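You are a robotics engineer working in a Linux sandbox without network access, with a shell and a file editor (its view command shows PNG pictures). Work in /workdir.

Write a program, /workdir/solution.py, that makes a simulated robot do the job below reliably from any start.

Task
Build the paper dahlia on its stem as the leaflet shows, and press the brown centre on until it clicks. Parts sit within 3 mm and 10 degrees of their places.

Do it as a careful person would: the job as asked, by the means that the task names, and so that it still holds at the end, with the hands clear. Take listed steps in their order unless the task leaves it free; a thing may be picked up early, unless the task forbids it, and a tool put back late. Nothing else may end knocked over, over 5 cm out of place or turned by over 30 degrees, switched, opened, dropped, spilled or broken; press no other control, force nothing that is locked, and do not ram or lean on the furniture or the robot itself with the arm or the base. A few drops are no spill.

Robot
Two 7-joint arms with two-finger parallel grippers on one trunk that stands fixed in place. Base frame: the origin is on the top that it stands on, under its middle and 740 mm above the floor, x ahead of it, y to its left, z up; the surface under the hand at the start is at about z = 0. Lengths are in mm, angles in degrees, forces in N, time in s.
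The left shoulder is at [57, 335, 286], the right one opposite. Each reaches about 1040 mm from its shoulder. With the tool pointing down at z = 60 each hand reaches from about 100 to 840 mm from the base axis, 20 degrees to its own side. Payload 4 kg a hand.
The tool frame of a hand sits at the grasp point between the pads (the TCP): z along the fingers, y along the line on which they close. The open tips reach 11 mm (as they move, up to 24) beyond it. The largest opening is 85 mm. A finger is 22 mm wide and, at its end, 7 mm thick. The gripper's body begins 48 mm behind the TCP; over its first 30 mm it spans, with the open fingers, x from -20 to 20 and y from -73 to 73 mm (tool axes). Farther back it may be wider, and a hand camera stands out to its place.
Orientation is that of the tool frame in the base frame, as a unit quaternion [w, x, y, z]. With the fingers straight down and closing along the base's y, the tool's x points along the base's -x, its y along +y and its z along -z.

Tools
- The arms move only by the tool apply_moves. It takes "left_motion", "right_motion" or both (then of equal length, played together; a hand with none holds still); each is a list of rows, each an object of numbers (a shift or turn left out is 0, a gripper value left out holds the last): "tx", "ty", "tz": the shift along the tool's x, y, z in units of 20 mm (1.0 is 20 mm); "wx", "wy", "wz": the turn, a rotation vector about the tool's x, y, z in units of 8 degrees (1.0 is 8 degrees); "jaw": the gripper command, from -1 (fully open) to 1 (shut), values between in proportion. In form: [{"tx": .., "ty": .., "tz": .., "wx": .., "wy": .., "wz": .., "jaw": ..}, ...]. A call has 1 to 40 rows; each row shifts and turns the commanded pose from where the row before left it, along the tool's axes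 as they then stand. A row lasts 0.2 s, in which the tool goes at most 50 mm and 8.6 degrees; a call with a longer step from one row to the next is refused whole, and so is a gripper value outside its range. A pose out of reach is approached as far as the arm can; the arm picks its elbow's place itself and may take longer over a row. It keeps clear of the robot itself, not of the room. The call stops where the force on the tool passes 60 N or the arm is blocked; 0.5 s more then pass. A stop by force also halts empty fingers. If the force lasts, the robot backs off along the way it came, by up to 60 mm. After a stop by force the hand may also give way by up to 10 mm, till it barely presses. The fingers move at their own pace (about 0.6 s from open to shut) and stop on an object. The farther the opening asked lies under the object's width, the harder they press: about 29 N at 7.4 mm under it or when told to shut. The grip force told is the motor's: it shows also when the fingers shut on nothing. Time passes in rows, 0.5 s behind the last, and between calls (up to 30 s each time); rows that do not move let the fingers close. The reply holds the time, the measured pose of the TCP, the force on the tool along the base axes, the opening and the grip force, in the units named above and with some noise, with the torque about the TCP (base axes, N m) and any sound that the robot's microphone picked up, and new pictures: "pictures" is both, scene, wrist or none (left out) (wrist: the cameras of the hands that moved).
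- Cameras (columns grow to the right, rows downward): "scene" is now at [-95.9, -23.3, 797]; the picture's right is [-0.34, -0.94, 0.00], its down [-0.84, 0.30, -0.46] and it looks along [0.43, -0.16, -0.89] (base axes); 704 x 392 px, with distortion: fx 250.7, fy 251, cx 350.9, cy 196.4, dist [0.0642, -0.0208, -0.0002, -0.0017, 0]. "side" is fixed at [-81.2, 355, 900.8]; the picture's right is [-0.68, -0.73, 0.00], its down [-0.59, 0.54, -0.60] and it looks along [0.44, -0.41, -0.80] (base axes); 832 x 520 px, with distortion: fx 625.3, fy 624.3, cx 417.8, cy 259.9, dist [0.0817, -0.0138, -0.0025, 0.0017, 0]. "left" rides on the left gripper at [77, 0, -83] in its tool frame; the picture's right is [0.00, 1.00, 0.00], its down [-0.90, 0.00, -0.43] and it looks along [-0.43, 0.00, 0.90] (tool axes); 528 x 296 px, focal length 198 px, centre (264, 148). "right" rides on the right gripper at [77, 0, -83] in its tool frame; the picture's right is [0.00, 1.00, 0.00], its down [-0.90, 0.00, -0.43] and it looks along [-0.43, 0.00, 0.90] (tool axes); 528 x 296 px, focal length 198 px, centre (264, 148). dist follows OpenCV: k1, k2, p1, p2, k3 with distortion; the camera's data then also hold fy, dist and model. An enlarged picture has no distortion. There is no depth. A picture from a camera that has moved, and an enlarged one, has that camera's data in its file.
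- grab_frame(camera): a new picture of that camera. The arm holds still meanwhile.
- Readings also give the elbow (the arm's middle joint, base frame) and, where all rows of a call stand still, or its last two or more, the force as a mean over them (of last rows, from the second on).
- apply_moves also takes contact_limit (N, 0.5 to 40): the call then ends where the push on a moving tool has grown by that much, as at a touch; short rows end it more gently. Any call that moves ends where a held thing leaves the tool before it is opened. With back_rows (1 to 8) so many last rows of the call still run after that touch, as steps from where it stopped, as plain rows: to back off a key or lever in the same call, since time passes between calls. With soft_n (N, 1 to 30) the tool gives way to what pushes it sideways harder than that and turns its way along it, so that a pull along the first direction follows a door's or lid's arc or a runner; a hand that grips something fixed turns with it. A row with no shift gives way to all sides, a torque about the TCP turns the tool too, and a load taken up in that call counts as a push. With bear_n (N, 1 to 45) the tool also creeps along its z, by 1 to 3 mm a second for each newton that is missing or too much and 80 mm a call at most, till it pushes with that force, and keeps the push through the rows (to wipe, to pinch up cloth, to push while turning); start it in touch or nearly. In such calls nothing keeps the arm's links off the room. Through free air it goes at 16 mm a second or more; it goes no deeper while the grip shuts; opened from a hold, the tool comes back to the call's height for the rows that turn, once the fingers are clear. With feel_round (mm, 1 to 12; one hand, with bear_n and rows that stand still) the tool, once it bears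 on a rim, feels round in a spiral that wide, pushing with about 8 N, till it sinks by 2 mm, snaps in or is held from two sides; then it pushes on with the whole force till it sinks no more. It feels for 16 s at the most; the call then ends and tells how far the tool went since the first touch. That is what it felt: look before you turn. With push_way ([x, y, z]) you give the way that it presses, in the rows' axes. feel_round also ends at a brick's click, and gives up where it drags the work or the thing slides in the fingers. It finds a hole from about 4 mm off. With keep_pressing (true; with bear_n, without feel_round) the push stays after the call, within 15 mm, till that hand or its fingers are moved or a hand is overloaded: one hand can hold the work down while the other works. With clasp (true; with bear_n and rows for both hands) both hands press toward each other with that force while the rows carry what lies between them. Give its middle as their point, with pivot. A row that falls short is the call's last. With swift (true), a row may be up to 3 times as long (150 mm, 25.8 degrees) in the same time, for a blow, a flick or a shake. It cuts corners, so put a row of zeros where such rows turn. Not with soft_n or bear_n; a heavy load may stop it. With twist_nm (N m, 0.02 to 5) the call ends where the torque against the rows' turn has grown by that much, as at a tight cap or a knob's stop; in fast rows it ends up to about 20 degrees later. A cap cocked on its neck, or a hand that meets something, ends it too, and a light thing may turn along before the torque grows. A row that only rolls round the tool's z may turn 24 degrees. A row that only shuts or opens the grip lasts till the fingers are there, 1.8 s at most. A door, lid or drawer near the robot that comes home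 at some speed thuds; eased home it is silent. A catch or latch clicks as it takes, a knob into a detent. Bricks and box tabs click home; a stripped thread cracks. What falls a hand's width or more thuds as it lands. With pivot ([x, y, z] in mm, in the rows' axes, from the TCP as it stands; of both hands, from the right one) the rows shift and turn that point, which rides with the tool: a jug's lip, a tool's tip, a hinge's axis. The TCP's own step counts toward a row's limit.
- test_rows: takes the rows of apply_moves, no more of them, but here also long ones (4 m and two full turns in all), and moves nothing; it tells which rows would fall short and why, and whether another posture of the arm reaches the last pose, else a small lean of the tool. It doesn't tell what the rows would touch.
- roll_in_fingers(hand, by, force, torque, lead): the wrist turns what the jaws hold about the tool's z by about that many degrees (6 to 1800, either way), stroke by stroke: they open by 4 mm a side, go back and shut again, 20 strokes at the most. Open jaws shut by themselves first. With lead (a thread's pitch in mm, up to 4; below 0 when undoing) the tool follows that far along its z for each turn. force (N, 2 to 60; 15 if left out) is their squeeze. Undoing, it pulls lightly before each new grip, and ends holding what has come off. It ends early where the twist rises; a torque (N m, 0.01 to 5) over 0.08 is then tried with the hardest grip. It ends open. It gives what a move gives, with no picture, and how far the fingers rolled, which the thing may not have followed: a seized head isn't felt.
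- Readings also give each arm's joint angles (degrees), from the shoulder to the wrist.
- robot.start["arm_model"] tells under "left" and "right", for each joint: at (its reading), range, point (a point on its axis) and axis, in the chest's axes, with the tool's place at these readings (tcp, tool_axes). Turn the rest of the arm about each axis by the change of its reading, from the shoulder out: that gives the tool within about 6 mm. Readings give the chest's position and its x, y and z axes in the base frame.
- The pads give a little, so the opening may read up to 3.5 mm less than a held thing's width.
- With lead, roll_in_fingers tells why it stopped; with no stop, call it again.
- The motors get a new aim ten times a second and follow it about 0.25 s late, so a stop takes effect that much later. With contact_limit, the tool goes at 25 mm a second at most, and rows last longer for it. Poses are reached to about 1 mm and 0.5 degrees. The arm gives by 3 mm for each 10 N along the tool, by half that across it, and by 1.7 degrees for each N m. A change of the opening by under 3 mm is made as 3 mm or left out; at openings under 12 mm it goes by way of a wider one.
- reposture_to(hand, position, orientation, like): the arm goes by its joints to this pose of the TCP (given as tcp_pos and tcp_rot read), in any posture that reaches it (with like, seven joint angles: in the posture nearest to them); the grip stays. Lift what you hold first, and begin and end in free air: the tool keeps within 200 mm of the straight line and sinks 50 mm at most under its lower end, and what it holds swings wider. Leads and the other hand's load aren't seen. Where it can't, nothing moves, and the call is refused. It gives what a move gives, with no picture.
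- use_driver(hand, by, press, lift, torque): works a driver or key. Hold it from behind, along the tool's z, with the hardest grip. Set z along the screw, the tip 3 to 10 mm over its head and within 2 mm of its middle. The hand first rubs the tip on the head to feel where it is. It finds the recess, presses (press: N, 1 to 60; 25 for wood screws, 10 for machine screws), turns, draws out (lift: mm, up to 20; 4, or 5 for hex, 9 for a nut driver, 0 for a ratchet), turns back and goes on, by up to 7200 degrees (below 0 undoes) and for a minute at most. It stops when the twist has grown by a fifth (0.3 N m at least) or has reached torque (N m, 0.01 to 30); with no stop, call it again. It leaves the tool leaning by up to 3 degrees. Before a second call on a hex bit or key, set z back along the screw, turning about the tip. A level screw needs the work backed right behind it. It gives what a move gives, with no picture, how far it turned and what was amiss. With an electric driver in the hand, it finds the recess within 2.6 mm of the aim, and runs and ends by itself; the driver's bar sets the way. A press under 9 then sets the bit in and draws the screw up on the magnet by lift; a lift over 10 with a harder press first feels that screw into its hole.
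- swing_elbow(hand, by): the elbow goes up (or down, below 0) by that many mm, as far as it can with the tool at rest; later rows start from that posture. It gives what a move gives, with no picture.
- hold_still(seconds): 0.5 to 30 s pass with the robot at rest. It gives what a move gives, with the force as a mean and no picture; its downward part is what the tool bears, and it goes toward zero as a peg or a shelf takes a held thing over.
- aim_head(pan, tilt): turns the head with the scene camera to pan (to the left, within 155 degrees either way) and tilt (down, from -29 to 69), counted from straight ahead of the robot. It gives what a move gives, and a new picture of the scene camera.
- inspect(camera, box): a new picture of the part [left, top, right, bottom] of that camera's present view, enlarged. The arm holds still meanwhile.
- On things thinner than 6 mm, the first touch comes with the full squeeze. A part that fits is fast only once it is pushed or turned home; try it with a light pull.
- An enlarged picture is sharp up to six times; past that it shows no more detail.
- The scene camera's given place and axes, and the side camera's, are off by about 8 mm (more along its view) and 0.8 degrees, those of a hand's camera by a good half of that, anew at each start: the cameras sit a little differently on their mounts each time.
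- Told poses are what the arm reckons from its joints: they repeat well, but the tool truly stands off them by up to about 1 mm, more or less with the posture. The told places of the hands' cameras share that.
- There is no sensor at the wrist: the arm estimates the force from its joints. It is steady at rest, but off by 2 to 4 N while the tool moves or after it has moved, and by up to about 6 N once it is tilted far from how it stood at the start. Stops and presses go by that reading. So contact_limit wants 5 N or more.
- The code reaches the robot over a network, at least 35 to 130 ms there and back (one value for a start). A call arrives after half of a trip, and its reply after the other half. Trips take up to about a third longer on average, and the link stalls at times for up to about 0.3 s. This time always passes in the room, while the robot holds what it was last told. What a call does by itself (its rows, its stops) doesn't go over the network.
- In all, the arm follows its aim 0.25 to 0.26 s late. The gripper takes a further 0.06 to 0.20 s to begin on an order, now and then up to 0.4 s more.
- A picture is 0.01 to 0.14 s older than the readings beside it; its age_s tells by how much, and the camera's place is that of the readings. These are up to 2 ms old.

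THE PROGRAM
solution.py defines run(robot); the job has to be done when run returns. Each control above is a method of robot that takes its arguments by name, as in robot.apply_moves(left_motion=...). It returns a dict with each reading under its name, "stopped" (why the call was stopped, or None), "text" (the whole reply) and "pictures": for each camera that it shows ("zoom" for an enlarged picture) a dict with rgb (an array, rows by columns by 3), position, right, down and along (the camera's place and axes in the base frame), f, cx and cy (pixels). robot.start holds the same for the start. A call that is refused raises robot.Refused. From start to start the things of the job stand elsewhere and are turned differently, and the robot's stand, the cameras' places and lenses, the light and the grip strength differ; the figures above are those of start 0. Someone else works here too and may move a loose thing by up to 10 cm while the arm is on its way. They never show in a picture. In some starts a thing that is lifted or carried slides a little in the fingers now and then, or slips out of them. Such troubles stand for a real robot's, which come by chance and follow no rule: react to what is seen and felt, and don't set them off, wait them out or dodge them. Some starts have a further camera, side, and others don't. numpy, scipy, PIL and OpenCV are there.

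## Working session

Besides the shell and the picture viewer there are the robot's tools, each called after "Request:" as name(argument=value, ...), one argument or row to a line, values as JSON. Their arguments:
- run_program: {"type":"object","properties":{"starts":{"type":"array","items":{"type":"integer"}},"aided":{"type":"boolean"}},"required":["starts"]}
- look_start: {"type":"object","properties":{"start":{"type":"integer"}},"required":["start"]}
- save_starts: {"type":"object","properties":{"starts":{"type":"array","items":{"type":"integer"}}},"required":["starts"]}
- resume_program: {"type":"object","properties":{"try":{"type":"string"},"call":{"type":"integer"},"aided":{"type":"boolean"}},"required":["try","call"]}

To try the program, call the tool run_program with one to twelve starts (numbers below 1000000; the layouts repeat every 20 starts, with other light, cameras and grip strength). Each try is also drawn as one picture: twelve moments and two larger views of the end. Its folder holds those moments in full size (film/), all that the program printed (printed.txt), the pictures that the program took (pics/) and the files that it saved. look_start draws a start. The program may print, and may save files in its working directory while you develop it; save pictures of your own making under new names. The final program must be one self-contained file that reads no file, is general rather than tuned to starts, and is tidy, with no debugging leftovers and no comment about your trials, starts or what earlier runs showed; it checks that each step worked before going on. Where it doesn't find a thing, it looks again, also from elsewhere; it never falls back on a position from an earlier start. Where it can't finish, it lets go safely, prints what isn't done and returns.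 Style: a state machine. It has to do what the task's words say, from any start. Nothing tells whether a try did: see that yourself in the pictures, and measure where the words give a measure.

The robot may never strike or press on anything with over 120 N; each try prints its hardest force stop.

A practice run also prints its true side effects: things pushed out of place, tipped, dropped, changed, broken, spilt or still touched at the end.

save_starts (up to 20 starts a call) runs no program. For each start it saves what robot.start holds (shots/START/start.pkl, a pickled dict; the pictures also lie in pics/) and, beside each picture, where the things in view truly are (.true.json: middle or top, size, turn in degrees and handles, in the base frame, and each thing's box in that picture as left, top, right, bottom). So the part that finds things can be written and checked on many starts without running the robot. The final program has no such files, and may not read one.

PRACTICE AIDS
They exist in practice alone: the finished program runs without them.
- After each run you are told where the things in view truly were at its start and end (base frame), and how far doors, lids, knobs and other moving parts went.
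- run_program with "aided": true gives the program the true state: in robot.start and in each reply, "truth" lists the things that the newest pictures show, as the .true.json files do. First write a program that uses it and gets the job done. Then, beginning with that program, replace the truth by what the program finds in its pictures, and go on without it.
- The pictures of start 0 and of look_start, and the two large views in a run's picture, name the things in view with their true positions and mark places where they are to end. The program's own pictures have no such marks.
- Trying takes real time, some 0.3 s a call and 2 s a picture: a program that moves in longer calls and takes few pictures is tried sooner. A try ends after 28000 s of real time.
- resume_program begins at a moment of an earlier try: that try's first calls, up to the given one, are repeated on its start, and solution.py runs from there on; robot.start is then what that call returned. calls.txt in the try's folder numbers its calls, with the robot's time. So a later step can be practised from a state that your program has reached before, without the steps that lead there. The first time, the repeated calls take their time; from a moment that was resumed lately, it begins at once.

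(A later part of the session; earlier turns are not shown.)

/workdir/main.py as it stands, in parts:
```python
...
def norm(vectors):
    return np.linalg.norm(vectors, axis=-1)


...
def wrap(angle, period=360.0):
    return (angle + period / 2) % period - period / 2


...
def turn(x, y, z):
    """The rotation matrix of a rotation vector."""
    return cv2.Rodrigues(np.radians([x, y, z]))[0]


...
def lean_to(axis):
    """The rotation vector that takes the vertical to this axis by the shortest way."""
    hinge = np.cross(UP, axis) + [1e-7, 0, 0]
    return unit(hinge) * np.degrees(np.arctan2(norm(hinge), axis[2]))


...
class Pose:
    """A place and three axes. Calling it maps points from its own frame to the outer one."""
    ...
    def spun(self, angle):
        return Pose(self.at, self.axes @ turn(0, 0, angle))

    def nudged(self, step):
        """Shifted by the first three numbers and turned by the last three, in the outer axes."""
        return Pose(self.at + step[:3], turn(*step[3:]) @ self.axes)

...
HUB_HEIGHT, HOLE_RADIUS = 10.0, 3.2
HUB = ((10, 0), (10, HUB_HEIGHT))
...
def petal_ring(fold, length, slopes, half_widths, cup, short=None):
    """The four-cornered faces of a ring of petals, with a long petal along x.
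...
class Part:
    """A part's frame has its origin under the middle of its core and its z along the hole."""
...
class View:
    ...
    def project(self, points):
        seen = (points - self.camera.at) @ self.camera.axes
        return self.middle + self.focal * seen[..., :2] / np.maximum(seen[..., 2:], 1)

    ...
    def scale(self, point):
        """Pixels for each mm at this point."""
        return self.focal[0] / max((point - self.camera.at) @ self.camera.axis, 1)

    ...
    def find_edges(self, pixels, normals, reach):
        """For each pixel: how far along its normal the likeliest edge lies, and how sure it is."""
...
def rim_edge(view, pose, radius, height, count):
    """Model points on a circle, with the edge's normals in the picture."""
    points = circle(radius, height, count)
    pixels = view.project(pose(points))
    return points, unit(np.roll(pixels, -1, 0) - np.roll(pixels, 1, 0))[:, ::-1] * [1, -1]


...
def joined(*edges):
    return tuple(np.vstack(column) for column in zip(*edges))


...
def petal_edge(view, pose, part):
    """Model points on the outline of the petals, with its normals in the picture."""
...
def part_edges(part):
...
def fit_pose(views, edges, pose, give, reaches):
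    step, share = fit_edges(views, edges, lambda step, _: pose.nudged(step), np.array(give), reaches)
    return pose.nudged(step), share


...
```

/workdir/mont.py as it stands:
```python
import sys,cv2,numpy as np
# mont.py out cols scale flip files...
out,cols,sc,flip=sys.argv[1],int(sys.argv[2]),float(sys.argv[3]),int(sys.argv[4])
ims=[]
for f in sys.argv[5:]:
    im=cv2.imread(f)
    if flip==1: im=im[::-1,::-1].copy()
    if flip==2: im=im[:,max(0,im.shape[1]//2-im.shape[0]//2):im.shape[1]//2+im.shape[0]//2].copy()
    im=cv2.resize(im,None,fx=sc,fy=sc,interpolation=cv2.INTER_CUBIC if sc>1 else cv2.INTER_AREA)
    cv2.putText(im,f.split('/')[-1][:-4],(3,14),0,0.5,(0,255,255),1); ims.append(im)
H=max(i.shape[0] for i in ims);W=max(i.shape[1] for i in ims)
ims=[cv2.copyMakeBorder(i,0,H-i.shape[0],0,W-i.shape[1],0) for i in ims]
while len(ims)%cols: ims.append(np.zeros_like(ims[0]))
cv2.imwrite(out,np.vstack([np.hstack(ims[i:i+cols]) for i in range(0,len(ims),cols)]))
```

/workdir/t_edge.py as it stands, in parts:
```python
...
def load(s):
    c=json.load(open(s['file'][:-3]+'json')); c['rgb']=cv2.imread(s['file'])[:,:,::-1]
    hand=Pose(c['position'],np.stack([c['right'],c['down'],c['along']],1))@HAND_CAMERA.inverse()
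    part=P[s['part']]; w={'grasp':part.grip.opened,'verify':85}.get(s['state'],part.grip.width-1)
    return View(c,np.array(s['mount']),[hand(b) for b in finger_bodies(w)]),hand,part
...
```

```bash
cd /workdir; python3 mont.py /tmp/m.png 3 0.75 2 /tmp/e_26_d003.jpg /tmp/e_37_d003.jpg /tmp/e_26_d098.jpg /tmp/e_26_d100.jpg /tmp/e_37_d121.jpg /tmp/e_26_d154.jpg /tmp/e_37_d146.jpg /tmp/e_37_d124.jpg /tmp/e_26_d056.jpg; cat shape3.py
```

```text
from vis import *
from shape import mask_of
from shape2 import render
import glob,sys
np.set_printoptions(precision=2,suppress=True,linewidth=170)
# shape: spine r,z (6 knots after the root), half widths (7), cup; short petal = scale + raise
def build(q,fold,kinds):
    L,z0,cup,short,up,pitch=q[:6]; th=np.radians(q[6:12]); w=q[12:19]
    ds=np.diff([0,.2,.4,.55,.7,.85,1.]); P=[]
    for k in range(kinds):
        s=short**k; t=th+np.radians(pitch)*k; tn=np.r_[t[0],(t[1:]+t[:-1])/2,t[-1]]
        r=8.5+s*L*np.r_[0,np.cumsum(np.cos(t)*ds)]; z=z0+up*k+s*L*np.r_[0,np.cumsum(np.sin(t)*ds)]
        lift=cup*w**2/w.max(); e=np.stack([r-lift*np.sin(tn),w,z+lift*np.cos(tn)],1)
        P.append(np.stack([e,np.stack([r,0*r,z],1),e*[1,-1,1]],1))
    n=fold*kinds
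    P=np.array([P[k%kinds]@turn([0,0,360*k/n]).T for k in range(n)])
    return np.stack([P[:,:-1,:-1],P[:,1:,:-1],P[:,1:,1:],P[:,:-1,1:]],3).reshape(-1,4,3)
pr=np.array([.25,.38,.6,.9,1,.55,.06])
INIT=dict(calyx=(6,1,[47.7,1.5,.2,1,0,0,2,2,2,2,2,2,*(10.9*pr)]),largest=(7,2,[72.5,1.5,.2,.925,.7,1,1,3,7,10,13,15,*(14.7*pr)]),
 large=(7,2,[64,1.5,.2,.925,.7,2,2,8,18,25,28,30,*(14*pr)]),medium=(6,2,[57,1.5,.2,.925,.7,2,4,12,32,42,48,50,*(13*pr)]),
 small=(6,2,[50,1.5,.2,.925,.7,2,6,16,45,60,66,70,*(11*pr)]),stamen=(10,2,[30,1.5,.2,.925,.7,2,10,30,65,78,82,85,1.3,1.8,2.5,3,3,2.2,1]))
if __name__=='__main__':
  for n in sys.argv[1:]:
    fold,kinds,q=INIT[n]; G=[]; sg=[]
    for R in ('runs/010_start7','runs/010_start11','runs/005_start6'):
        if '005' in R:
            if n not in('small','medium','stamen'): continue
            fs=glob.glob(f'{R}/{n}_*side.pkl'); V=[load(fs[0])]
            import json; T=json.load(open(glob.glob('shots/6/pics/*scene.true.json')[0]))['things']+json.load(open(glob.glob('shots/6/pics/*side.true.json')[0]))['things']
        else:
            fs=sorted(glob.glob(f'{R}/obj_{n}_*.pkl'))[:4]; h=fs[0].split('_')[-2]; V=[load(f,np.load(f'{R}/mount_{h}.npy')) for f in fs]
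            T=pickle.load(open(fs[0],'rb'))['truth']
        t=[t for t in T if t['name'].split()[0]==n][0]
        if t['tilt']>2: continue
        Rm=turn([0,0,t['yaw']]); p=np.array([*t['centre'][:2],t['foot_top_z'][0]])-Rm[:,0]*{'largest':3,'large':2.5}.get(n,0)
        for v in V: v.m=mask_of(v,n).astype(np.float32)
        if '005' in R:
            g=np.arange(-7,7.1,1.); f=build(np.array(q,float),fold,kinds)
            p=min((p+[a,b,0] for a in g for b in g),key=lambda p:abs(render(V[0],f,(p,Rm),1)-V[0].m).sum())
        G.append((V,p,Rm)); sg+=[2,2,4 if '005' in R else .3,2]
    def poses(y): return [(p+y[4*i:4*i+3],turn([0,0,y[4*i+3]])@Rm) for i,(V,p,Rm) in enumerate(G)]
    ny=4*len(G); u=.4 if n=='stamen' else 1
    x=np.r_[np.zeros(ny),q]; x0=x.copy()
    sg=np.r_[sg,5,.2,.15,.03,.3,3,np.full(6,8),np.full(7,1.2*u)]
    st=np.r_[np.full(ny,.3),.4,.3,.05,.008,.3,.5,np.full(6,2),np.full(7,.5*u)]
    F=lambda x:build(x[ny:],fold,kinds)
    for s in (5,4,4,3,3,3,2,2,2,1.5,1.5,1.5):
        def r(x):
            f=F(x); return np.concatenate([cv2.GaussianBlur(render(v,f,pose)-v.m,(0,0),s)[::2,::2].ravel() for (V,_,_),pose in zip(G,poses(x)) for v in V]+[(x-x0)/sg*.7])
        r0=r(x); J=np.stack([(r(x+d)-r(x-d))/2 for d in np.diag(st)],1); w=1/(1+(r0/.5)**2); w[-len(x):]=1
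        x=x-st*np.linalg.solve(J.T@(J*w[:,None])+.05*np.eye(len(x)),J.T@(w*r0))
    print(n,x[:ny],'\n',x[ny:]); np.save(f'shape_{n}.npy',x[ny:])
    f=F(x).reshape(-1,3); print(' size',np.ptp(f,axis=0),f[:,2].max())
    ims=[]
    for g,k in ((0,0),(0,1),(0,2),(-1,0)):
        v=G[g][0][k]; s=render(v,F(x),poses(x)[g])>.5; m=v.m>0; im=v.rgb[:,:,::-1].copy(); im[s&~m]=(255,255,0); im[~s&m]=255; ims.append(im[:,70:460])
    cv2.imwrite(f'pics/shape_{n}.png',np.hstack(ims))
```

View /tmp/m.png

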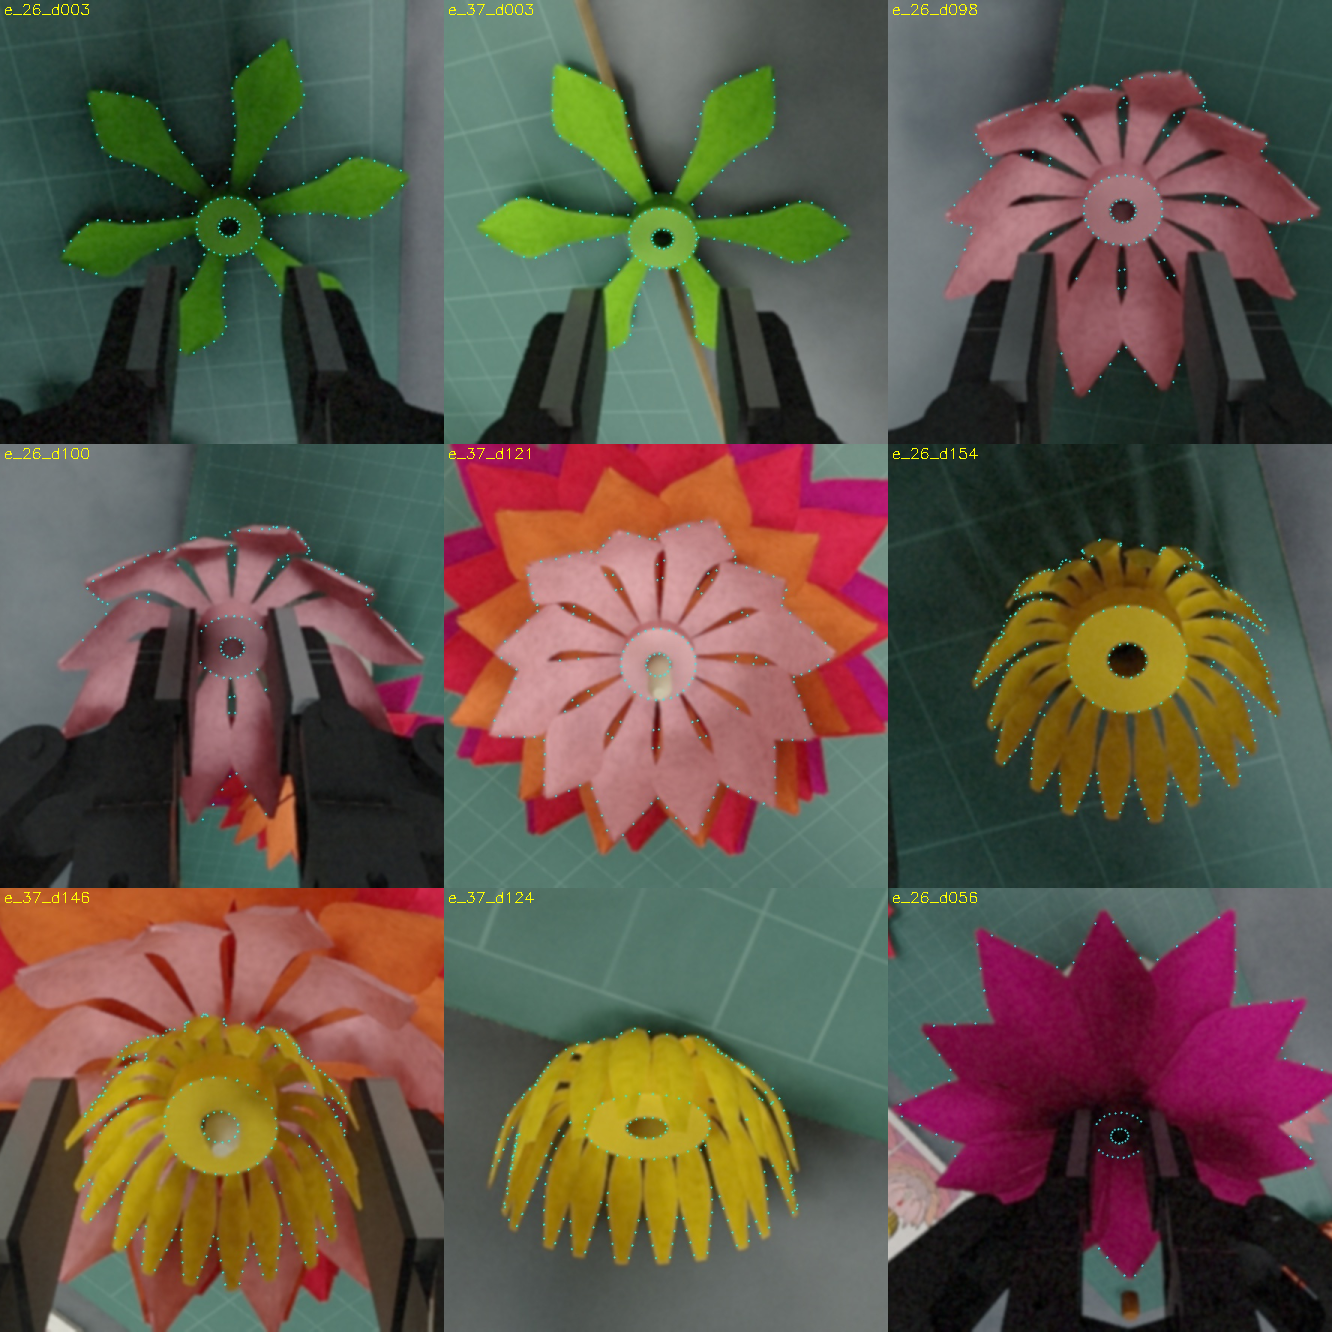

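```bash
cd /workdir; cat > shape4.py <<'EOF'
import sys
from t_edge import *
import main
from scipy.sparse import lil_matrix
Q={'calyx':(6,47.8, (4, 3, 1, 1, 10, 1), (3.6, 4.1, 5.7, 8.6, 10.9, 6.9, 1.1), 0.17,None),
'largest petal ring':(7, 72.7, (1, 4, 11, 8, 16, 12), (3.7, 5.9, 8.4, 13.1, 14.7, 8, 0.6),0.14, (0.92, 0.75, 0.8)),
'large petal ring':(7, 64.4, (0, 5, 19, 22, 37, 26), (3.5, 5.3, 8.4, 13.7, 13.6, 7.3, 0.9),0.15, (0.93, 0.7, 1.5)),
'medium petal ring':(6, 57, (8, 8, 31, 47, 51, 42), (2.6, 5.1, 8.2, 15, 11.5, 6.4, 1),0.11, (0.94, 0.2, 2.6)),
'small petal ring':(6, 52.6, (2, 11, 44, 65, 80, 64), (3.1, 4.3, 6.6, 10.7, 9.4, 5.5, 1.1),0.4, (0.97, -0.2, 3.8)),
'stamen ring':(10, 31.3, (-5, 43, 57, 76, 83, 82), (2, 2, 2.6, 3.1, 2.9, 2, 1),0.38, (0.98, 0.2, 4.6))}
def fit_shape(name,data):
    fold,L,sl,hw,cup,short=Q[name]; q0=np.r_[L,sl,hw,cup,short or (1,0,0)]; sg=np.r_[3,[8]*6,[1.5]*7,.15,.04,.5,3]
    F=lambda q: petal_ring(fold,q[0],q[1:7],q[7:14],q[14],tuple(q[15:]) if short else None)
    def pts(f):
        r,t=(f[:,e].reshape(-1,3) for e in ([0,3],[1,2])); return np.vstack([r+s*(t-r) for s in (.25,.75)])
    q=q0.copy(); part=P[name]
    for reach in (1.5,1.5,1,1,1,.7,.7,.7):
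        part=Part(name,part.colour,fold,F(q),HUB,part.grip); allp=pts(part.faces); M=[]
        for d in data:
            v,p=d['view'],d['pose']; pp,nn=petal_edge(v,p,part); idx=np.array([norm(allp-x).argmin() for x in pp])
            hp,hn=joined(rim_edge(v,p,*HUB[-1],30),rim_edge(v,p,HOLE_RADIUS,HUB_HEIGHT,15))
            n=np.vstack([nn,hn]); px=v.project(p(np.vstack([pp,hp]))); span=max(reach*v.scale(p.at),1.5)
            o,w=v.find_edges(px,n,span); M.append((idx,hp,n,(px*n).sum(1)+o,w,max(.3*span,.5)))
        def res(x):
            a=pts(F(x[:18])); out=[]
            for i,(d,(idx,hp,n,seen,w,sp)) in enumerate(zip(data,M)):
                p=d['pose'].nudged(x[18+6*i:24+6*i]); e=((d['view'].project(p(np.vstack([a[idx],hp])))*n).sum(1)-seen)/sp
                out.append(np.r_[np.sign(e)*np.sqrt(w*np.log1p(e*e)*40/len(e)),(p.at[2]-d['z'])/d['sz'],lean_to(p.axis)[:2]/d['st']])
            return np.concatenate(out+[(x[:18]-q0)/sg,np.diff(x[1:7],2)/8])
        x=np.r_[q,np.zeros(6*len(data))]; n=len(res(x)); J=lil_matrix((n,len(x))); J[:,:18]=1; k=0
        for i,m in enumerate(M): J[k:k+len(m[2])+3,18+6*i:24+6*i]=1; k+=len(m[2])+3
        x=least_squares(res,x,jac_sparsity=J,x_scale=np.r_[sg/3,np.ones(6*len(data))],max_nfev=12).x; q=x[:18]
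        for i,d in enumerate(data): d['pose']=d['pose'].nudged(x[18+6*i:24+6*i])
    part=Part(name,part.colour,fold,F(q),HUB,part.grip)
    r=[fit_pose([d['view']],part_edges(part),d['pose'],(2,2,2,5,5,5),(2,1,.6)) for d in data]
    print(name,len(data),'petal_ring(%d, %.1f, %s, %s, %.2f, %s)'%(fold,q[0],tuple(np.round(q[1:7]).astype(int).tolist()),tuple(np.round(q[7:14],1).tolist()),q[14],tuple(np.round(q[15:],3).tolist())),'R %.1f H %.1f'%(part.radius,part.height))
    print('  share',np.round([s for p,s in r],2).tolist()); print('  dz',np.array([p.at[2]-d['z'] for (p,s),d in zip(r,data) if d['sz']<5]))
if __name__=='__main__':
  for name in Q:
    if not any(name.startswith(a+' ') or name==a for a in sys.argv[1:]): continue
    data=[]
    for s in S:
        if s['part']!=name: continue
        view,hand,part=load(s); c,yaw,tilt,z=s['truth']
        p,share=fit_pose([view],part_edges(part),Pose(s['at'],turn(*s['lean'],0)).spun(s['yaw']),(2,2,2,5,5,5),(3,2,1,.6))
        if share<.55 or abs(p.tilt-tilt)>2.5 or (tilt<5 and abs(wrap(p.yaw-yaw,part.period))>1.6): continue
        flat=s['state'] in('grasp','verify') and tilt==0
        data.append(dict(view=view,pose=p,z=z[0] if flat else c[2]-round(part.height)/2,sz=.8 if flat else 1.3 if tilt<3 else 99,st=.5 if flat else 1.2 if tilt<2 else 99))
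    fit_shape(name,data)
EOF
(python3 shape4.py calyx largest large > a.txt &  python3 shape4.py medium small stamen > b.txt; wait); cat a.txt b.txt
```

```text
calyx 35 petal_ring(6, 46.4, (10, 5, 3, 2, 5, 2), (2.1, 3.5, 4.9, 7.3, 10.5, 7.2, 1.7), 0.09, (1.0, 0.0, 0.0)) R 54.7 H 10.0
  share [0.99, 0.99, 0.94, 0.89, 0.81, 0.92, 0.82, 0.79, 0.91, 0.88, 0.93, 0.82, 0.9, 0.82, 0.91, 0.99, 0.99, 0.98, 0.99, 0.84, 0.92, 0.99, 0.97, 0.97, 0.98, 0.99, 0.96, 0.91, 0.93, 0.99, 1.0, 0.92, 0.96, 0.96, 0.93]
  dz [-0.  -0.8  0.1 -0.2  0.2 -0.5 -0.5 -0.2 -0.5  0.  -0.6 -0.3 -0.5 -0.2 -0.6 -0.4 -0.7 -0.8 -1.4 -1.3 -0.8 -0.1 -0.4 -0.4 -0.2 -0.7 -0.5  0.7 -0.1 -0.1  0.5  0.3 -0.1]
largest petal ring 26 petal_ring(7, 73.8, (1, 5, 9, 12, 13, 9), (3.7, 5.9, 8.4, 13.1, 13.4, 7.8, 0.5), 0.13, (0.92, 0.725, 0.833)) R 81.4 H 12.5
  share [0.98, 0.94, 0.97, 0.94, 0.81, 0.94, 0.96, 0.97, 0.98, 0.99, 0.98, 0.88, 0.94, 0.97, 0.96, 0.97, 0.97, 0.8, 0.9, 0.98, 0.98, 1.0, 0.97, 0.95, 0.91, 0.92]
  dz [ 0.4  0.5  0.2  0.5 -0.3  0.  -0.7 -0.3 -0.4 -0.6 -1.1 -0.5 -0.3  0.2 -0.4 -0.6 -0.6 -0.2 -0.6  0.   0.3 -0.  -0.4  0.   0.5 -0. ]
large petal ring 30 petal_ring(7, 62.5, (-2, 8, 19, 28, 33, 27), (3.5, 5.3, 8.4, 13.7, 13.9, 8.4, 2.3), 0.10, (0.924, 0.464, 1.826)) R 66.8 H 20.5
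  share [0.98, 1.0, 0.93, 0.94, 0.88, 0.89, 1.0, 0.99, 0.98, 0.96, 0.98, 0.9, 0.94, 0.92, 0.93, 0.93, 0.93, 0.9, 0.98, 0.99, 0.94, 0.93, 0.89, 0.91, 1.0, 1.0, 0.98, 0.97, 0.88, 0.9]
  dz [ 0.3 -1.1 -0.6 -1.2 -0.6 -0.1 -0.1 -1.  -1.6 -1.1 -1.3 -1.1 -0.4 -0.2 -0.1 -0.2 -0.3 -0.2 -0.1 -1.9 -1.6 -1.6 -1.3 -0.6  0.1 -0.7 -1.  -1.3 -0.6 -0.3]
medium petal ring 23 petal_ring(6, 57.3, (2, 15, 31, 46, 52, 44), (2.6, 5.1, 8.2, 12.2, 11.5, 6.3, 1.0), 0.14, (0.933, 0.608, 2.61)) R 55.8 H 29.0
  share [0.98, 0.96, 0.92, 0.93, 0.87, 0.94, 0.99, 0.98, 0.9, 0.92, 0.93, 0.9, 0.92, 0.94, 0.8, 0.9, 0.92, 1.0, 0.99, 0.99, 0.96, 0.88, 0.94]
  dz [ 0.1 -1.2 -1.2 -0.7 -0.5 -0.3 -0.3 -1.8 -0.5 -0.8 -0.8 -1.1 -0.3 -0.6 -1.1 -1.4 -0.1  0.3 -1.1 -0.7 -0.8 -1.  -0.1]
small petal ring 33 petal_ring(6, 49.5, (0, 9, 40, 60, 72, 69), (2.7, 3.5, 5.7, 8.9, 9.6, 6.6, 2.0), 0.38, (0.96, -0.106, 3.867)) R 42.5 H 29.2
  share [0.91, 0.84, 0.75, 0.84, 0.71, 0.84, 0.73, 0.84, 0.87, 0.82, 0.79, 0.9, 0.88, 0.81, 0.78, 0.83, 0.84, 0.82, 0.82, 0.88, 0.85, 0.9, 0.83, 0.79, 0.79, 0.78, 0.92, 0.91, 0.8, 0.76, 0.78, 0.75, 0.93]
  dz [ 0.4  0.3 -0.7 -0.6 -0.7 -0.6 -1.1  0.5 -1.1 -0.7 -1.1 -0.7 -0.2 -0.7  0.7 -0.6  0.2 -1.  -0.8 -1.3 -1.8 -0.9  0.  -0.2 -0.4 -0.2 -0.8 -0.8]
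stamen ring 29 petal_ring(10, 29.1, (-4, 38, 59, 70, 80, 83), (2.4, 1.5, 2.3, 2.9, 2.9, 2.3, 1.4), 0.39, (0.951, 0.614, 3.805)) R 23.9 H 21.8
  share [0.92, 0.94, 0.94, 0.95, 0.96, 0.92, 0.91, 0.93, 0.93, 0.91, 0.94, 0.92, 0.82, 0.87, 0.96, 0.93, 0.9, 0.92, 0.91, 0.92, 0.9, 0.94, 0.93, 0.93, 0.94, 0.95, 0.93, 0.95, 0.92]
  dz [ 0.1  0.1 -0.2 -0.2  0.1  0.1  0.   0.  -0.1  0.2 -0.   0.2  0.2 -0.5 -0.8 -1.  -0.8 -1.2  0.4  0.2  0.5  0.1  0.3  0.5  0.3 -0.1]
```

```bash
cd /workdir/runs/011_start37; sed -n '/examine. small/,/examine. stamen/p' printed.txt | grep -v sharpen | cut -c1-230; echo; sed -n '/examine. largest/,/lift. largest/p' printed.txt | grep -v sharpen | cut -c1-230; cd ../011_start38; echo; sed -n '1,/lift. largest/p' printed.txt | grep -v sharpen | cut -c1-230
```

```text
[examine] small petal ring #387 t=444.9 right
   refine d079 at[223.6 160.    6.8] lean[0.  0.7] yaw 38.1 overlap 0.95  TRUE c[226.0, 161.0, 25.0] yaw -142.0 tilt 0 z[9.0, 41.0]
[grasp] small petal ring #393 t=453.6 left
   choose right at[223.9 160.   36.3] lean[0.  0.7] yaw -81.9 wind 153 slack 197 skew 0 7.3s
   refine d081 at[224.4 160.2   7.7] lean[-0.3  0.1] yaw 38.2 overlap 0.86  TRUE c[226.0, 161.0, 25.0] yaw -142.0 tilt 0 z[9.0, 41.0]
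   feel [  0.3  -0.5 -37.1] left -0.6 [226.5 161.1  45.4]
   feel [-0.  -0.1 -8. ] left 1.1 [226.6 161.7  39.1]
[lift] small petal ring #411 t=481.0 right
   refine d083 at[226.5 161.9 199.7] lean[0.3 0.3] yaw 37.8 overlap 0.81  TRUE c[226.0, 162.0, 217.0] yaw -142.0 tilt 0 z[200.0, 233.0]
   refine d084 at[226.9 162.7 199.6] lean[ 1.8 -0.5] yaw 38.6 overlap 0.80  TRUE c[226.0, 162.0, 217.0] yaw -142.0 tilt 0 z[200.0, 233.0]
[align] small petal ring #417 t=486.8 right
   refine d086 at[316.8 -25.1 169.4] lean[-0.5 -2.2] yaw 86.6 overlap 0.70  TRUE c[315.0, -25.0, 186.0] yaw -94.0 tilt 1 z[169.0, 203.0]
   refine d087 at[316.6 -24.7 169.2] lean[ 0.9 -2. ] yaw 87.0 overlap 0.69  TRUE c[315.0, -25.0, 186.0] yaw -94.0 tilt 1 z[169.0, 203.0]
   refine d089 at[315.7 -24.1 169.9] lean[ 0.5 -0.1] yaw 89.1 overlap 0.58  TRUE c[314.0, -24.0, 187.0] yaw -92.0 tilt 1 z[170.0, 204.0]
   refine d090 at[315.7 -24.3 168.6] lean[2.1 0.5] yaw 89.3 overlap 0.57  TRUE c[314.0, -24.0, 187.0] yaw -92.0 tilt 1 z[170.0, 204.0]
small petal ring, align: it is not in the fingers as it should be
[recover] small petal ring #436 t=502.0 right
[align] small petal ring #437 t=503.6 right
   refine d091 at[315.  -24.2 170.2] lean[-0.4  0.2] yaw 88.3 overlap 0.60  TRUE c[314.0, -24.0, 187.0] yaw -92.0 tilt 1 z[171.0, 204.0]
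   refine d092 at[314.9 -24.  169.8] lean[0.5 0.5] yaw 88.6 overlap 0.59  TRUE c[314.0, -24.0, 187.0] yaw -92.0 tilt 1 z[171.0, 204.0]
small petal ring, align: it is not in the fingers as it should be
[recover] small petal ring #446 t=510.4 right
[align] small petal ring #447 t=512.0 right
   refine d093 at[315.7 -23.6 170.8] lean[-0.7 -0.1] yaw 88.6 overlap 0.63  TRUE c[314.0, -24.0, 187.0] yaw -92.0 tilt 1 z[170.0, 204.0]
   refine d094 at[316.6 -23.6 170.1] lean[ 0.1 -1.5] yaw 89.0 overlap 0.63  TRUE c[314.0, -24.0, 187.0] yaw -92.0 tilt 1 z[170.0, 204.0]
   refine d096 at[315.8 -24.6 169.7] lean[ 0.4 -0.2] yaw 89.2 overlap 0.60  TRUE c[314.0, -25.0, 187.0] yaw -91.0 tilt 1 z[170.0, 204.0]
   refine d097 at[316.3 -24.7 169.1] lean[ 0.7 -0.8] yaw 89.6 overlap 0.59  TRUE c[314.0, -25.0, 187.0] yaw -91.0 tilt 1 z[170.0, 204.0]
small petal ring, align: it is not in the fingers as it should be
[recover] small petal ring #461 t=522.1 right
[set_down] small petal ring #462 t=523.7 right
   choose right at[ 309.4 -223.3   40. ] lean[ 0.8 -0.3] yaw -135.7 wind 159 slack 28 skew 1 0.7s
     #464 t=528.7 stopped=stopped in row 21 (right hand): the held thing left the tool; the commanded pose is now the measured one heard=thud [309.7, -222.5, 80.9] [2.0, -1.4, 0.7] w 9.9 []
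small petal ring, set_down: the right arm was stopped: stopped in row 21 (right hand): the held thing left the tool; the commanded pose is now the measured one
[recover] small petal ring #464 t=528.7 right
[find] small petal ring #465 t=530.2 right
[examine] small petal ring #468 t=535.4 right
   refine d098 at[ 296.  -218.2    6.5] lean[0.2 0.6] yaw 156.9 overlap 0.96  TRUE c[296.0, -219.0, 25.0] yaw 157.0 tilt 0 z[9.0, 41.0]
[grasp] small petal ring #475 t=546.9 right
   choose right at[ 296.3 -218.3   35.9] lean[0.2 0.6] yaw -143.1 wind 169 slack 23 skew 0 1.3s
   refine d100 at[ 296.  -218.5    7.5] lean[-0.1  0.4] yaw 156.8 overlap 0.94  TRUE c[296.0, -219.0, 25.0] yaw 157.0 tilt 0 z[9.0, 41.0]
   feel [ -0.6  -0.5 -36.7] left 0.5 [ 296.4 -217.8   46.5]
     #495 t=570.9 stopped=stopped in row 5 (right hand): the force on the tool changed by as much as was asked; the commanded pose now lies on the row's line, as far along as t heard=None [295.6, -218.1, 39.0] [-1.8, -0.2, 1.9] w 
   feel [-0.1 -0.  -8. ] left 0.7 [ 295.6 -218.1   39. ]
[lift] small petal ring #496 t=572.0 right
   refine d102 at[ 296.1 -217.2  199.4] lean[-0.6  0.3] yaw 157.4 overlap 0.84  TRUE c[296.0, -218.0, 216.0] yaw 157.0 tilt 1 z[200.0, 233.0]
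   refine d103 at[ 295.9 -217.4  199.2] lean[-1.   0.4] yaw 157.4 overlap 0.84  TRUE c[296.0, -218.0, 216.0] yaw 157.0 tilt 1 z[200.0, 233.0]
[align] small petal ring #502 t=577.7 right
     #503 t=579.4 stopped=stopped in row 4 (right hand): the held thing left the tool; the commanded pose is now the measured one heard=thud [301.4, -165.7, 229.8] [0.8, -1.7, 2.4] w 9.2 []
small petal ring, align: the right arm was stopped: stopped in row 4 (right hand): the held thing left the tool; the commanded pose is now the measured one
[recover] small petal ring #503 t=579.4 right
[find] small petal ring #503 t=579.4 right
[examine] small petal ring #506 t=584.2 right
   refine d105 at[ 298.5 -183.6    6.5] lean[0.5 0.7] yaw -142.0 overlap 0.96  TRUE c[298.0, -184.0, 25.0] yaw 158.0 tilt 0 z[9.0, 41.0]
[grasp] small petal ring #513 t=595.5 right
   choose left at[ 298.8 -183.8   35.9] lean[0.5 0.7] yaw 83.0 wind 148 slack 145 skew 0 6.7s
   refine d107 at[ 297.7 -183.3    5.3] lean[0.8 0.9] yaw -141.9 overlap 0.88  TRUE c[298.0, -184.0, 25.0] yaw 158.0 tilt 0 z[9.0, 41.0]
   feel [ -0.6   0.3 -36.9] left 0.6 [ 297.6 -185.1   45.5]
     #532 t=624.1 stopped=stopped in row 5 (left hand): the force on the tool changed by as much as was asked; the commanded pose now lies on the row's line, as far along as th heard=None [297.2, -183.6, 39.9] [-0.1, -1.1, 2.1] w 
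   feel [-0.1  0.2 -8. ] left 2.5 [ 297.2 -183.6   39.9]
[lift] small petal ring #533 t=625.2 left
   refine d109 at[ 296.  -184.3  197.2] lean[1.5 1.8] yaw -144.8 overlap 0.60  TRUE c[298.0, -185.0, 214.0] yaw 150.0 tilt 1 z[198.0, 231.0]
   refine d110 at[ 297.  -185.9  196.3] lean[-0.6  0.5] yaw -149.9 overlap 0.69  TRUE c[298.0, -185.0, 214.0] yaw 150.0 tilt 1 z[198.0, 231.0]
[align] small petal ring #539 t=630.8 left
   refine d112 at[314.6 -26.4 169.4] lean[ 0. -1.] yaw 149.1 overlap 0.75  TRUE c[315.0, -26.0, 186.0] yaw 89.0 tilt 1 z[169.0, 203.0]
   refine d113 at[315.  -26.  169.1] lean[ 0.7 -1.6] yaw 149.4 overlap 0.75  TRUE c[315.0, -26.0, 186.0] yaw 89.0 tilt 1 z[169.0, 203.0]
   refine d115 at[313.7 -26.5 169.8] lean[-0.8 -0.3] yaw 149.0 overlap 0.74  TRUE c[314.0, -26.0, 187.0] yaw 89.0 tilt 1 z[170.0, 204.0]
   refine d116 at[313.2 -26.4 170.3] lean[-0.5  0.3] yaw 149.2 overlap 0.74  TRUE c[314.0, -26.0, 187.0] yaw 89.0 tilt 1 z[170.0, 204.0]
[thread] small petal ring #553 t=642.1 left
   feel [ -0.   -0.  -32.8] left 0.5 [315.3 -24.1 169.4]
[seat] small petal ring #554 t=646.1 left
   refine d118 at[314.3 -25.9 137.3] lean[-0.6 -0.4] yaw 149.0 overlap 0.65  TRUE c[314.0, -25.0, 155.0] yaw 89.0 tilt 1 z[138.0, 171.0]
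   refine d119 at[302.6 -31.9 134.5] lean[-14.8  28.3] yaw 147.0 overlap 0.61  TRUE c[314.0, -25.0, 155.0] yaw 89.0 tilt 1 z[138.0, 171.0]
   feel [-0.  -0.  -4.2] left 1.1 [315.1 -24.1 166.2]
[verify] small petal ring #561 t=652.5 left
   refine d121 at[313.8 -25.5 132. ] lean[0.1 0.2] yaw -90.5 overlap 0.92  TRUE c[315.0, -25.0, 150.0] yaw 89.0 tilt 0 z[134.0, 166.0]
[find] stamen ring #565 t=656.4 left
[examine] stamen ring #568 t=661.7 left

[examine] largest petal ring #131 t=153.9 left
   refine d022 at[413.5 153.7   7.7] lean[ 0.1 -0. ] yaw 12.9 overlap 0.99  TRUE c[415.0, 152.0, 16.0] yaw -90.0 tilt 0 z[9.0, 22.0]
[grasp] largest petal ring #137 t=162.4 left
   choose left at[413.4 153.7  35.9] lean[ 0.1 -0. ] yaw 117.9 wind 145 slack 152 skew 0 1.0s
   refine d024 at[413.2 153.3   5.8] lean[-0.9  0.3] yaw 13.0 overlap 0.35  TRUE c[438.0, 65.0, 16.0] yaw -90.0 tilt 0 z[9.0, 22.0]
largest petal ring, grasp: it has moved
[recover] largest petal ring #142 t=171.0 left
[find] largest petal ring #143 t=172.8 left
[examine] largest petal ring #146 t=177.2 left
   refine d025 at[436.5  66.3   7.8] lean[0.4 0.3] yaw 64.1 overlap 0.98  TRUE c[438.0, 65.0, 16.0] yaw -90.0 tilt 0 z[9.0, 22.0]
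[grasp] largest petal ring #153 t=188.5 left
   choose right at[436.7  66.1  35.9] lean[0.4 0.3] yaw -100.9 wind 147 slack 169 skew 0 4.3s
   refine d027 at[437.1  66.5   7.7] lean[ 0.6 -0.4] yaw 63.8 overlap 0.81  TRUE c[438.0, 65.0, 16.0] yaw -90.0 tilt 0 z[9.0, 22.0]
   feel [  0.1   0.1 -37.4] left -1.0 [438.6  68.6  44. ]
   feel [ 0.  0. -8.] left 0.3 [438.2  68.4  37.6]
[lift] largest petal ring #175 t=217.9 right

[survey] calyx #0 t=0 left
   mat at[323.2  27.7   9. ] lean[0. 0.] yaw -90.4 [375.4 155.1] stand [279.1  27.    9. ] leaflet at[511.5  40.7   0. ] lean[0. 0.] yaw -1.3 217.0
[calibrate] calyx #4 t=6.1 left
   mount [-4.86, 1.64, -4.89, 0.2, 0.21, 0.17] stand [263.99, 26.21, 9.0] from [263.1  29.    9. ] share 0.81
   mount [-2.35, -0.13, 2.27, -0.23, -0.28, 0.16] stand [265.69, 24.01, 9.0] from [266.   28.2   9. ] share 0.89
[find] calyx #53 t=63.7 right
[examine] calyx #56 t=70.4 right
   refine d001 at[ 191.9 -153.5   16.2] lean[-172.6   48.8] yaw -119.5 overlap 0.94  TRUE c[191.0, -152.0, 14.0] yaw 28.0 tilt 0 z[9.0, 19.0]
[grasp] calyx #62 t=80.0 right
calyx, grasp: no hand can get there
[recover] calyx #62 t=80.0 right
[find] calyx #62 t=80.0 right
[examine] calyx #65 t=87.5 right
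   refine d003 at[ 192.  -153.6   15.9] lean[-179.2   -0.8] yaw -87.4 overlap 0.93  TRUE c[191.0, -152.0, 14.0] yaw 28.0 tilt 0 z[9.0, 19.0]
[grasp] calyx #71 t=96.2 right
calyx, grasp: no hand can get there
[recover] calyx #71 t=96.2 right
[find] calyx #71 t=96.2 right
[examine] calyx #74 t=103.8 right
   refine d005 at[ 192.1 -153.7   15.9] lean[-177.8   20.4] yaw -101.0 overlap 0.93  TRUE c[191.0, -152.0, 14.0] yaw 28.0 tilt 0 z[9.0, 19.0]
[grasp] calyx #80 t=112.3 right
calyx, grasp: no hand can get there
[recover] calyx #80 t=112.3 right
[find] calyx #80 t=112.3 right
[examine] calyx #83 t=119.7 right
   refine d007 at[ 192.  -153.5   15.8] lean[-178.8   13.3] yaw -96.4 overlap 0.94  TRUE c[191.0, -152.0, 14.0] yaw 28.0 tilt 0 z[9.0, 19.0]
[grasp] calyx #89 t=128.3 right
calyx, grasp: no hand can get there
[recover] calyx #89 t=128.3 right
[find] calyx #89 t=128.3 right
[examine] calyx #92 t=135.7 right
   refine d009 at[ 192.  -153.5   14.8] lean[-175.2  -35.9] yaw -64.7 overlap 0.94  TRUE c[191.0, -152.0, 14.0] yaw 28.0 tilt 0 z[9.0, 19.0]
[grasp] calyx #98 t=144.6 right
calyx, grasp: no hand can get there
[recover] calyx #98 t=144.6 right
[find] calyx #98 t=144.6 right
[examine] calyx #101 t=152.4 right
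   refine d011 at[ 191.9 -153.5   16.2] lean[-168.3  -62. ] yaw -47.5 overlap 0.93  TRUE c[191.0, -152.0, 14.0] yaw 28.0 tilt 0 z[9.0, 19.0]
[grasp] calyx #107 t=161.1 right
calyx, grasp: no hand can get there
[recover] calyx #107 t=161.1 right
[find] calyx #107 t=161.1 right
[examine] calyx #110 t=168.6 right
   refine d013 at[ 192.  -153.3    7.1] lean[ 0.3 -0.5] yaw -92.2 overlap 0.95  TRUE c[191.0, -152.0, 14.0] yaw 28.0 tilt 0 z[9.0, 19.0]
[grasp] calyx #116 t=177.3 right
   choose left at[ 191.7 -153.5   35. ] lean[ 0.3 -0.5] yaw 72.8 wind 148 slack 213 skew 0 4.6s
   refine d015 at[ 192.1 -153.1    9.3] lean[-0.4 -0.3] yaw -92.3 overlap 0.73  TRUE c[191.0, -152.0, 14.0] yaw 28.0 tilt 0 z[9.0, 19.0]
   feel [  0.2   0.1 -37.3] left -0.7 [ 191.6 -153.1   44.5]
   feel [ 0.  -0.1 -8. ] left -0.1 [ 191.8 -152.4   37.5]
[lift] calyx #133 t=204.7 left
   refine d017 at[ 191.5 -150.2  201.1] lean[ 0.8 -1.4] yaw -93.5 overlap 0.89  TRUE c[192.0, -153.0, 207.0] yaw 26.0 tilt 2 z[199.0, 214.0]
[align] calyx #139 t=210.5 left
   refine d019 at[264.3  26.1 169.2] lean[ 0.1 -1. ] yaw -150.8 overlap 0.86  TRUE c[264.0, 24.0, 175.0] yaw -31.0 tilt 1 z[168.0, 181.0]
   refine d020 at[264.2  26.2 169.5] lean[ 0.1 -1.6] yaw -150.7 overlap 0.86  TRUE c[264.0, 24.0, 175.0] yaw -31.0 tilt 1 z[168.0, 181.0]
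   refine d022 at[265.2  27.6 169.3] lean[-0.5  0.6] yaw -151.0 overlap 0.85  TRUE c[265.0, 26.0, 175.0] yaw -31.0 tilt 1 z[170.0, 181.0]
   refine d023 at[264.8  27.6 170.2] lean[0.5 1. ] yaw -150.6 overlap 0.85  TRUE c[265.0, 26.0, 175.0] yaw -31.0 tilt 1 z[170.0, 181.0]
   refine d025 at[264.4  27.4 170.1] lean[ 0.4 -0.3] yaw -149.9 overlap 0.86  TRUE c[264.0, 25.0, 175.0] yaw -30.0 tilt 1 z[169.0, 181.0]
   refine d026 at[264.5  27.5 170. ] lean[ 0.3 -0.5] yaw -149.9 overlap 0.86  TRUE c[264.0, 25.0, 175.0] yaw -30.0 tilt 1 z[169.0, 181.0]
   refine d028 at[264.7  26.6 169.5] lean[-0.1 -0.6] yaw -150.4 overlap 0.86  TRUE c[264.0, 24.0, 175.0] yaw -31.0 tilt 0 z[169.0, 180.0]
   refine d029 at[264.9  26.6 169.1] lean[-0.5 -0.4] yaw -150.6 overlap 0.86  TRUE c[264.0, 24.0, 175.0] yaw -31.0 tilt 0 z[169.0, 180.0]
[thread] calyx #175 t=239.6 left
   feel [ -0.   -0.  -72.5] left -1.2 [266.1  25.8 124.1]
[seat] calyx #176 t=247.8 left
   refine d031 at[265.5  28.9  93.3] lean[9.7 1. ] yaw -148.2 overlap 0.66  TRUE c[265.0, 25.0, 101.0] yaw -31.0 tilt 0 z[96.0, 107.0]
   refine d032 at[261.5  30.3  91.7] lean[12.3 16.5] yaw -147.8 overlap 0.73  TRUE c[265.0, 25.0, 101.0] yaw -31.0 tilt 0 z[96.0, 107.0]
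   refine d034 at[261.9  30.8  91.1] lean[13.9 15.8] yaw -150.1 overlap 0.71  TRUE c[265.0, 25.0, 101.0] yaw -33.0 tilt 0 z[96.0, 107.0]
   refine d035 at[262.8  30.9  89.5] lean[15.7 14. ] yaw -149.5 overlap 0.71  TRUE c[265.0, 25.0, 101.0] yaw -33.0 tilt 0 z[96.0, 107.0]
   feel [0.  0.  1.7] left 0.3 [266.   25.8 125.7]
[verify] calyx #188 t=258.1 left
   refine d037 at[264.8  26.9  92.9] lean[-0.5 -0.2] yaw -33.4 overlap 0.93  TRUE c[265.0, 25.0, 99.0] yaw -33.0 tilt 0 z[94.0, 104.0]
[find] largest petal ring #192 t=262.8 left
[examine] largest petal ring #195 t=268.3 left
   refine d038 at[364.1 205.7   8. ] lean[-0.3  0. ] yaw 167.3 overlap 0.99  TRUE c[365.0, 202.0, 16.0] yaw -90.0 tilt 0 z[9.0, 22.0]
[grasp] largest petal ring #201 t=277.9 left
   choose left at[364.1 205.9  36.2] lean[-0.3  0. ] yaw 122.3 wind 145 slack 86 skew 0 0.9s
   refine d040 at[364.  205.8   8.2] lean[-0.6  0.3] yaw 167.3 overlap 0.98  TRUE c[365.0, 202.0, 16.0] yaw -90.0 tilt 0 z[9.0, 22.0]
   feel [ -0.5  -0.4 -37. ] left 0.6 [364.4 206.4  45.6]
   feel [-0.  -0.1 -8. ] left 1.1 [363.4 206.1  38. ]
[lift] largest petal ring #219 t=301.1 left
```

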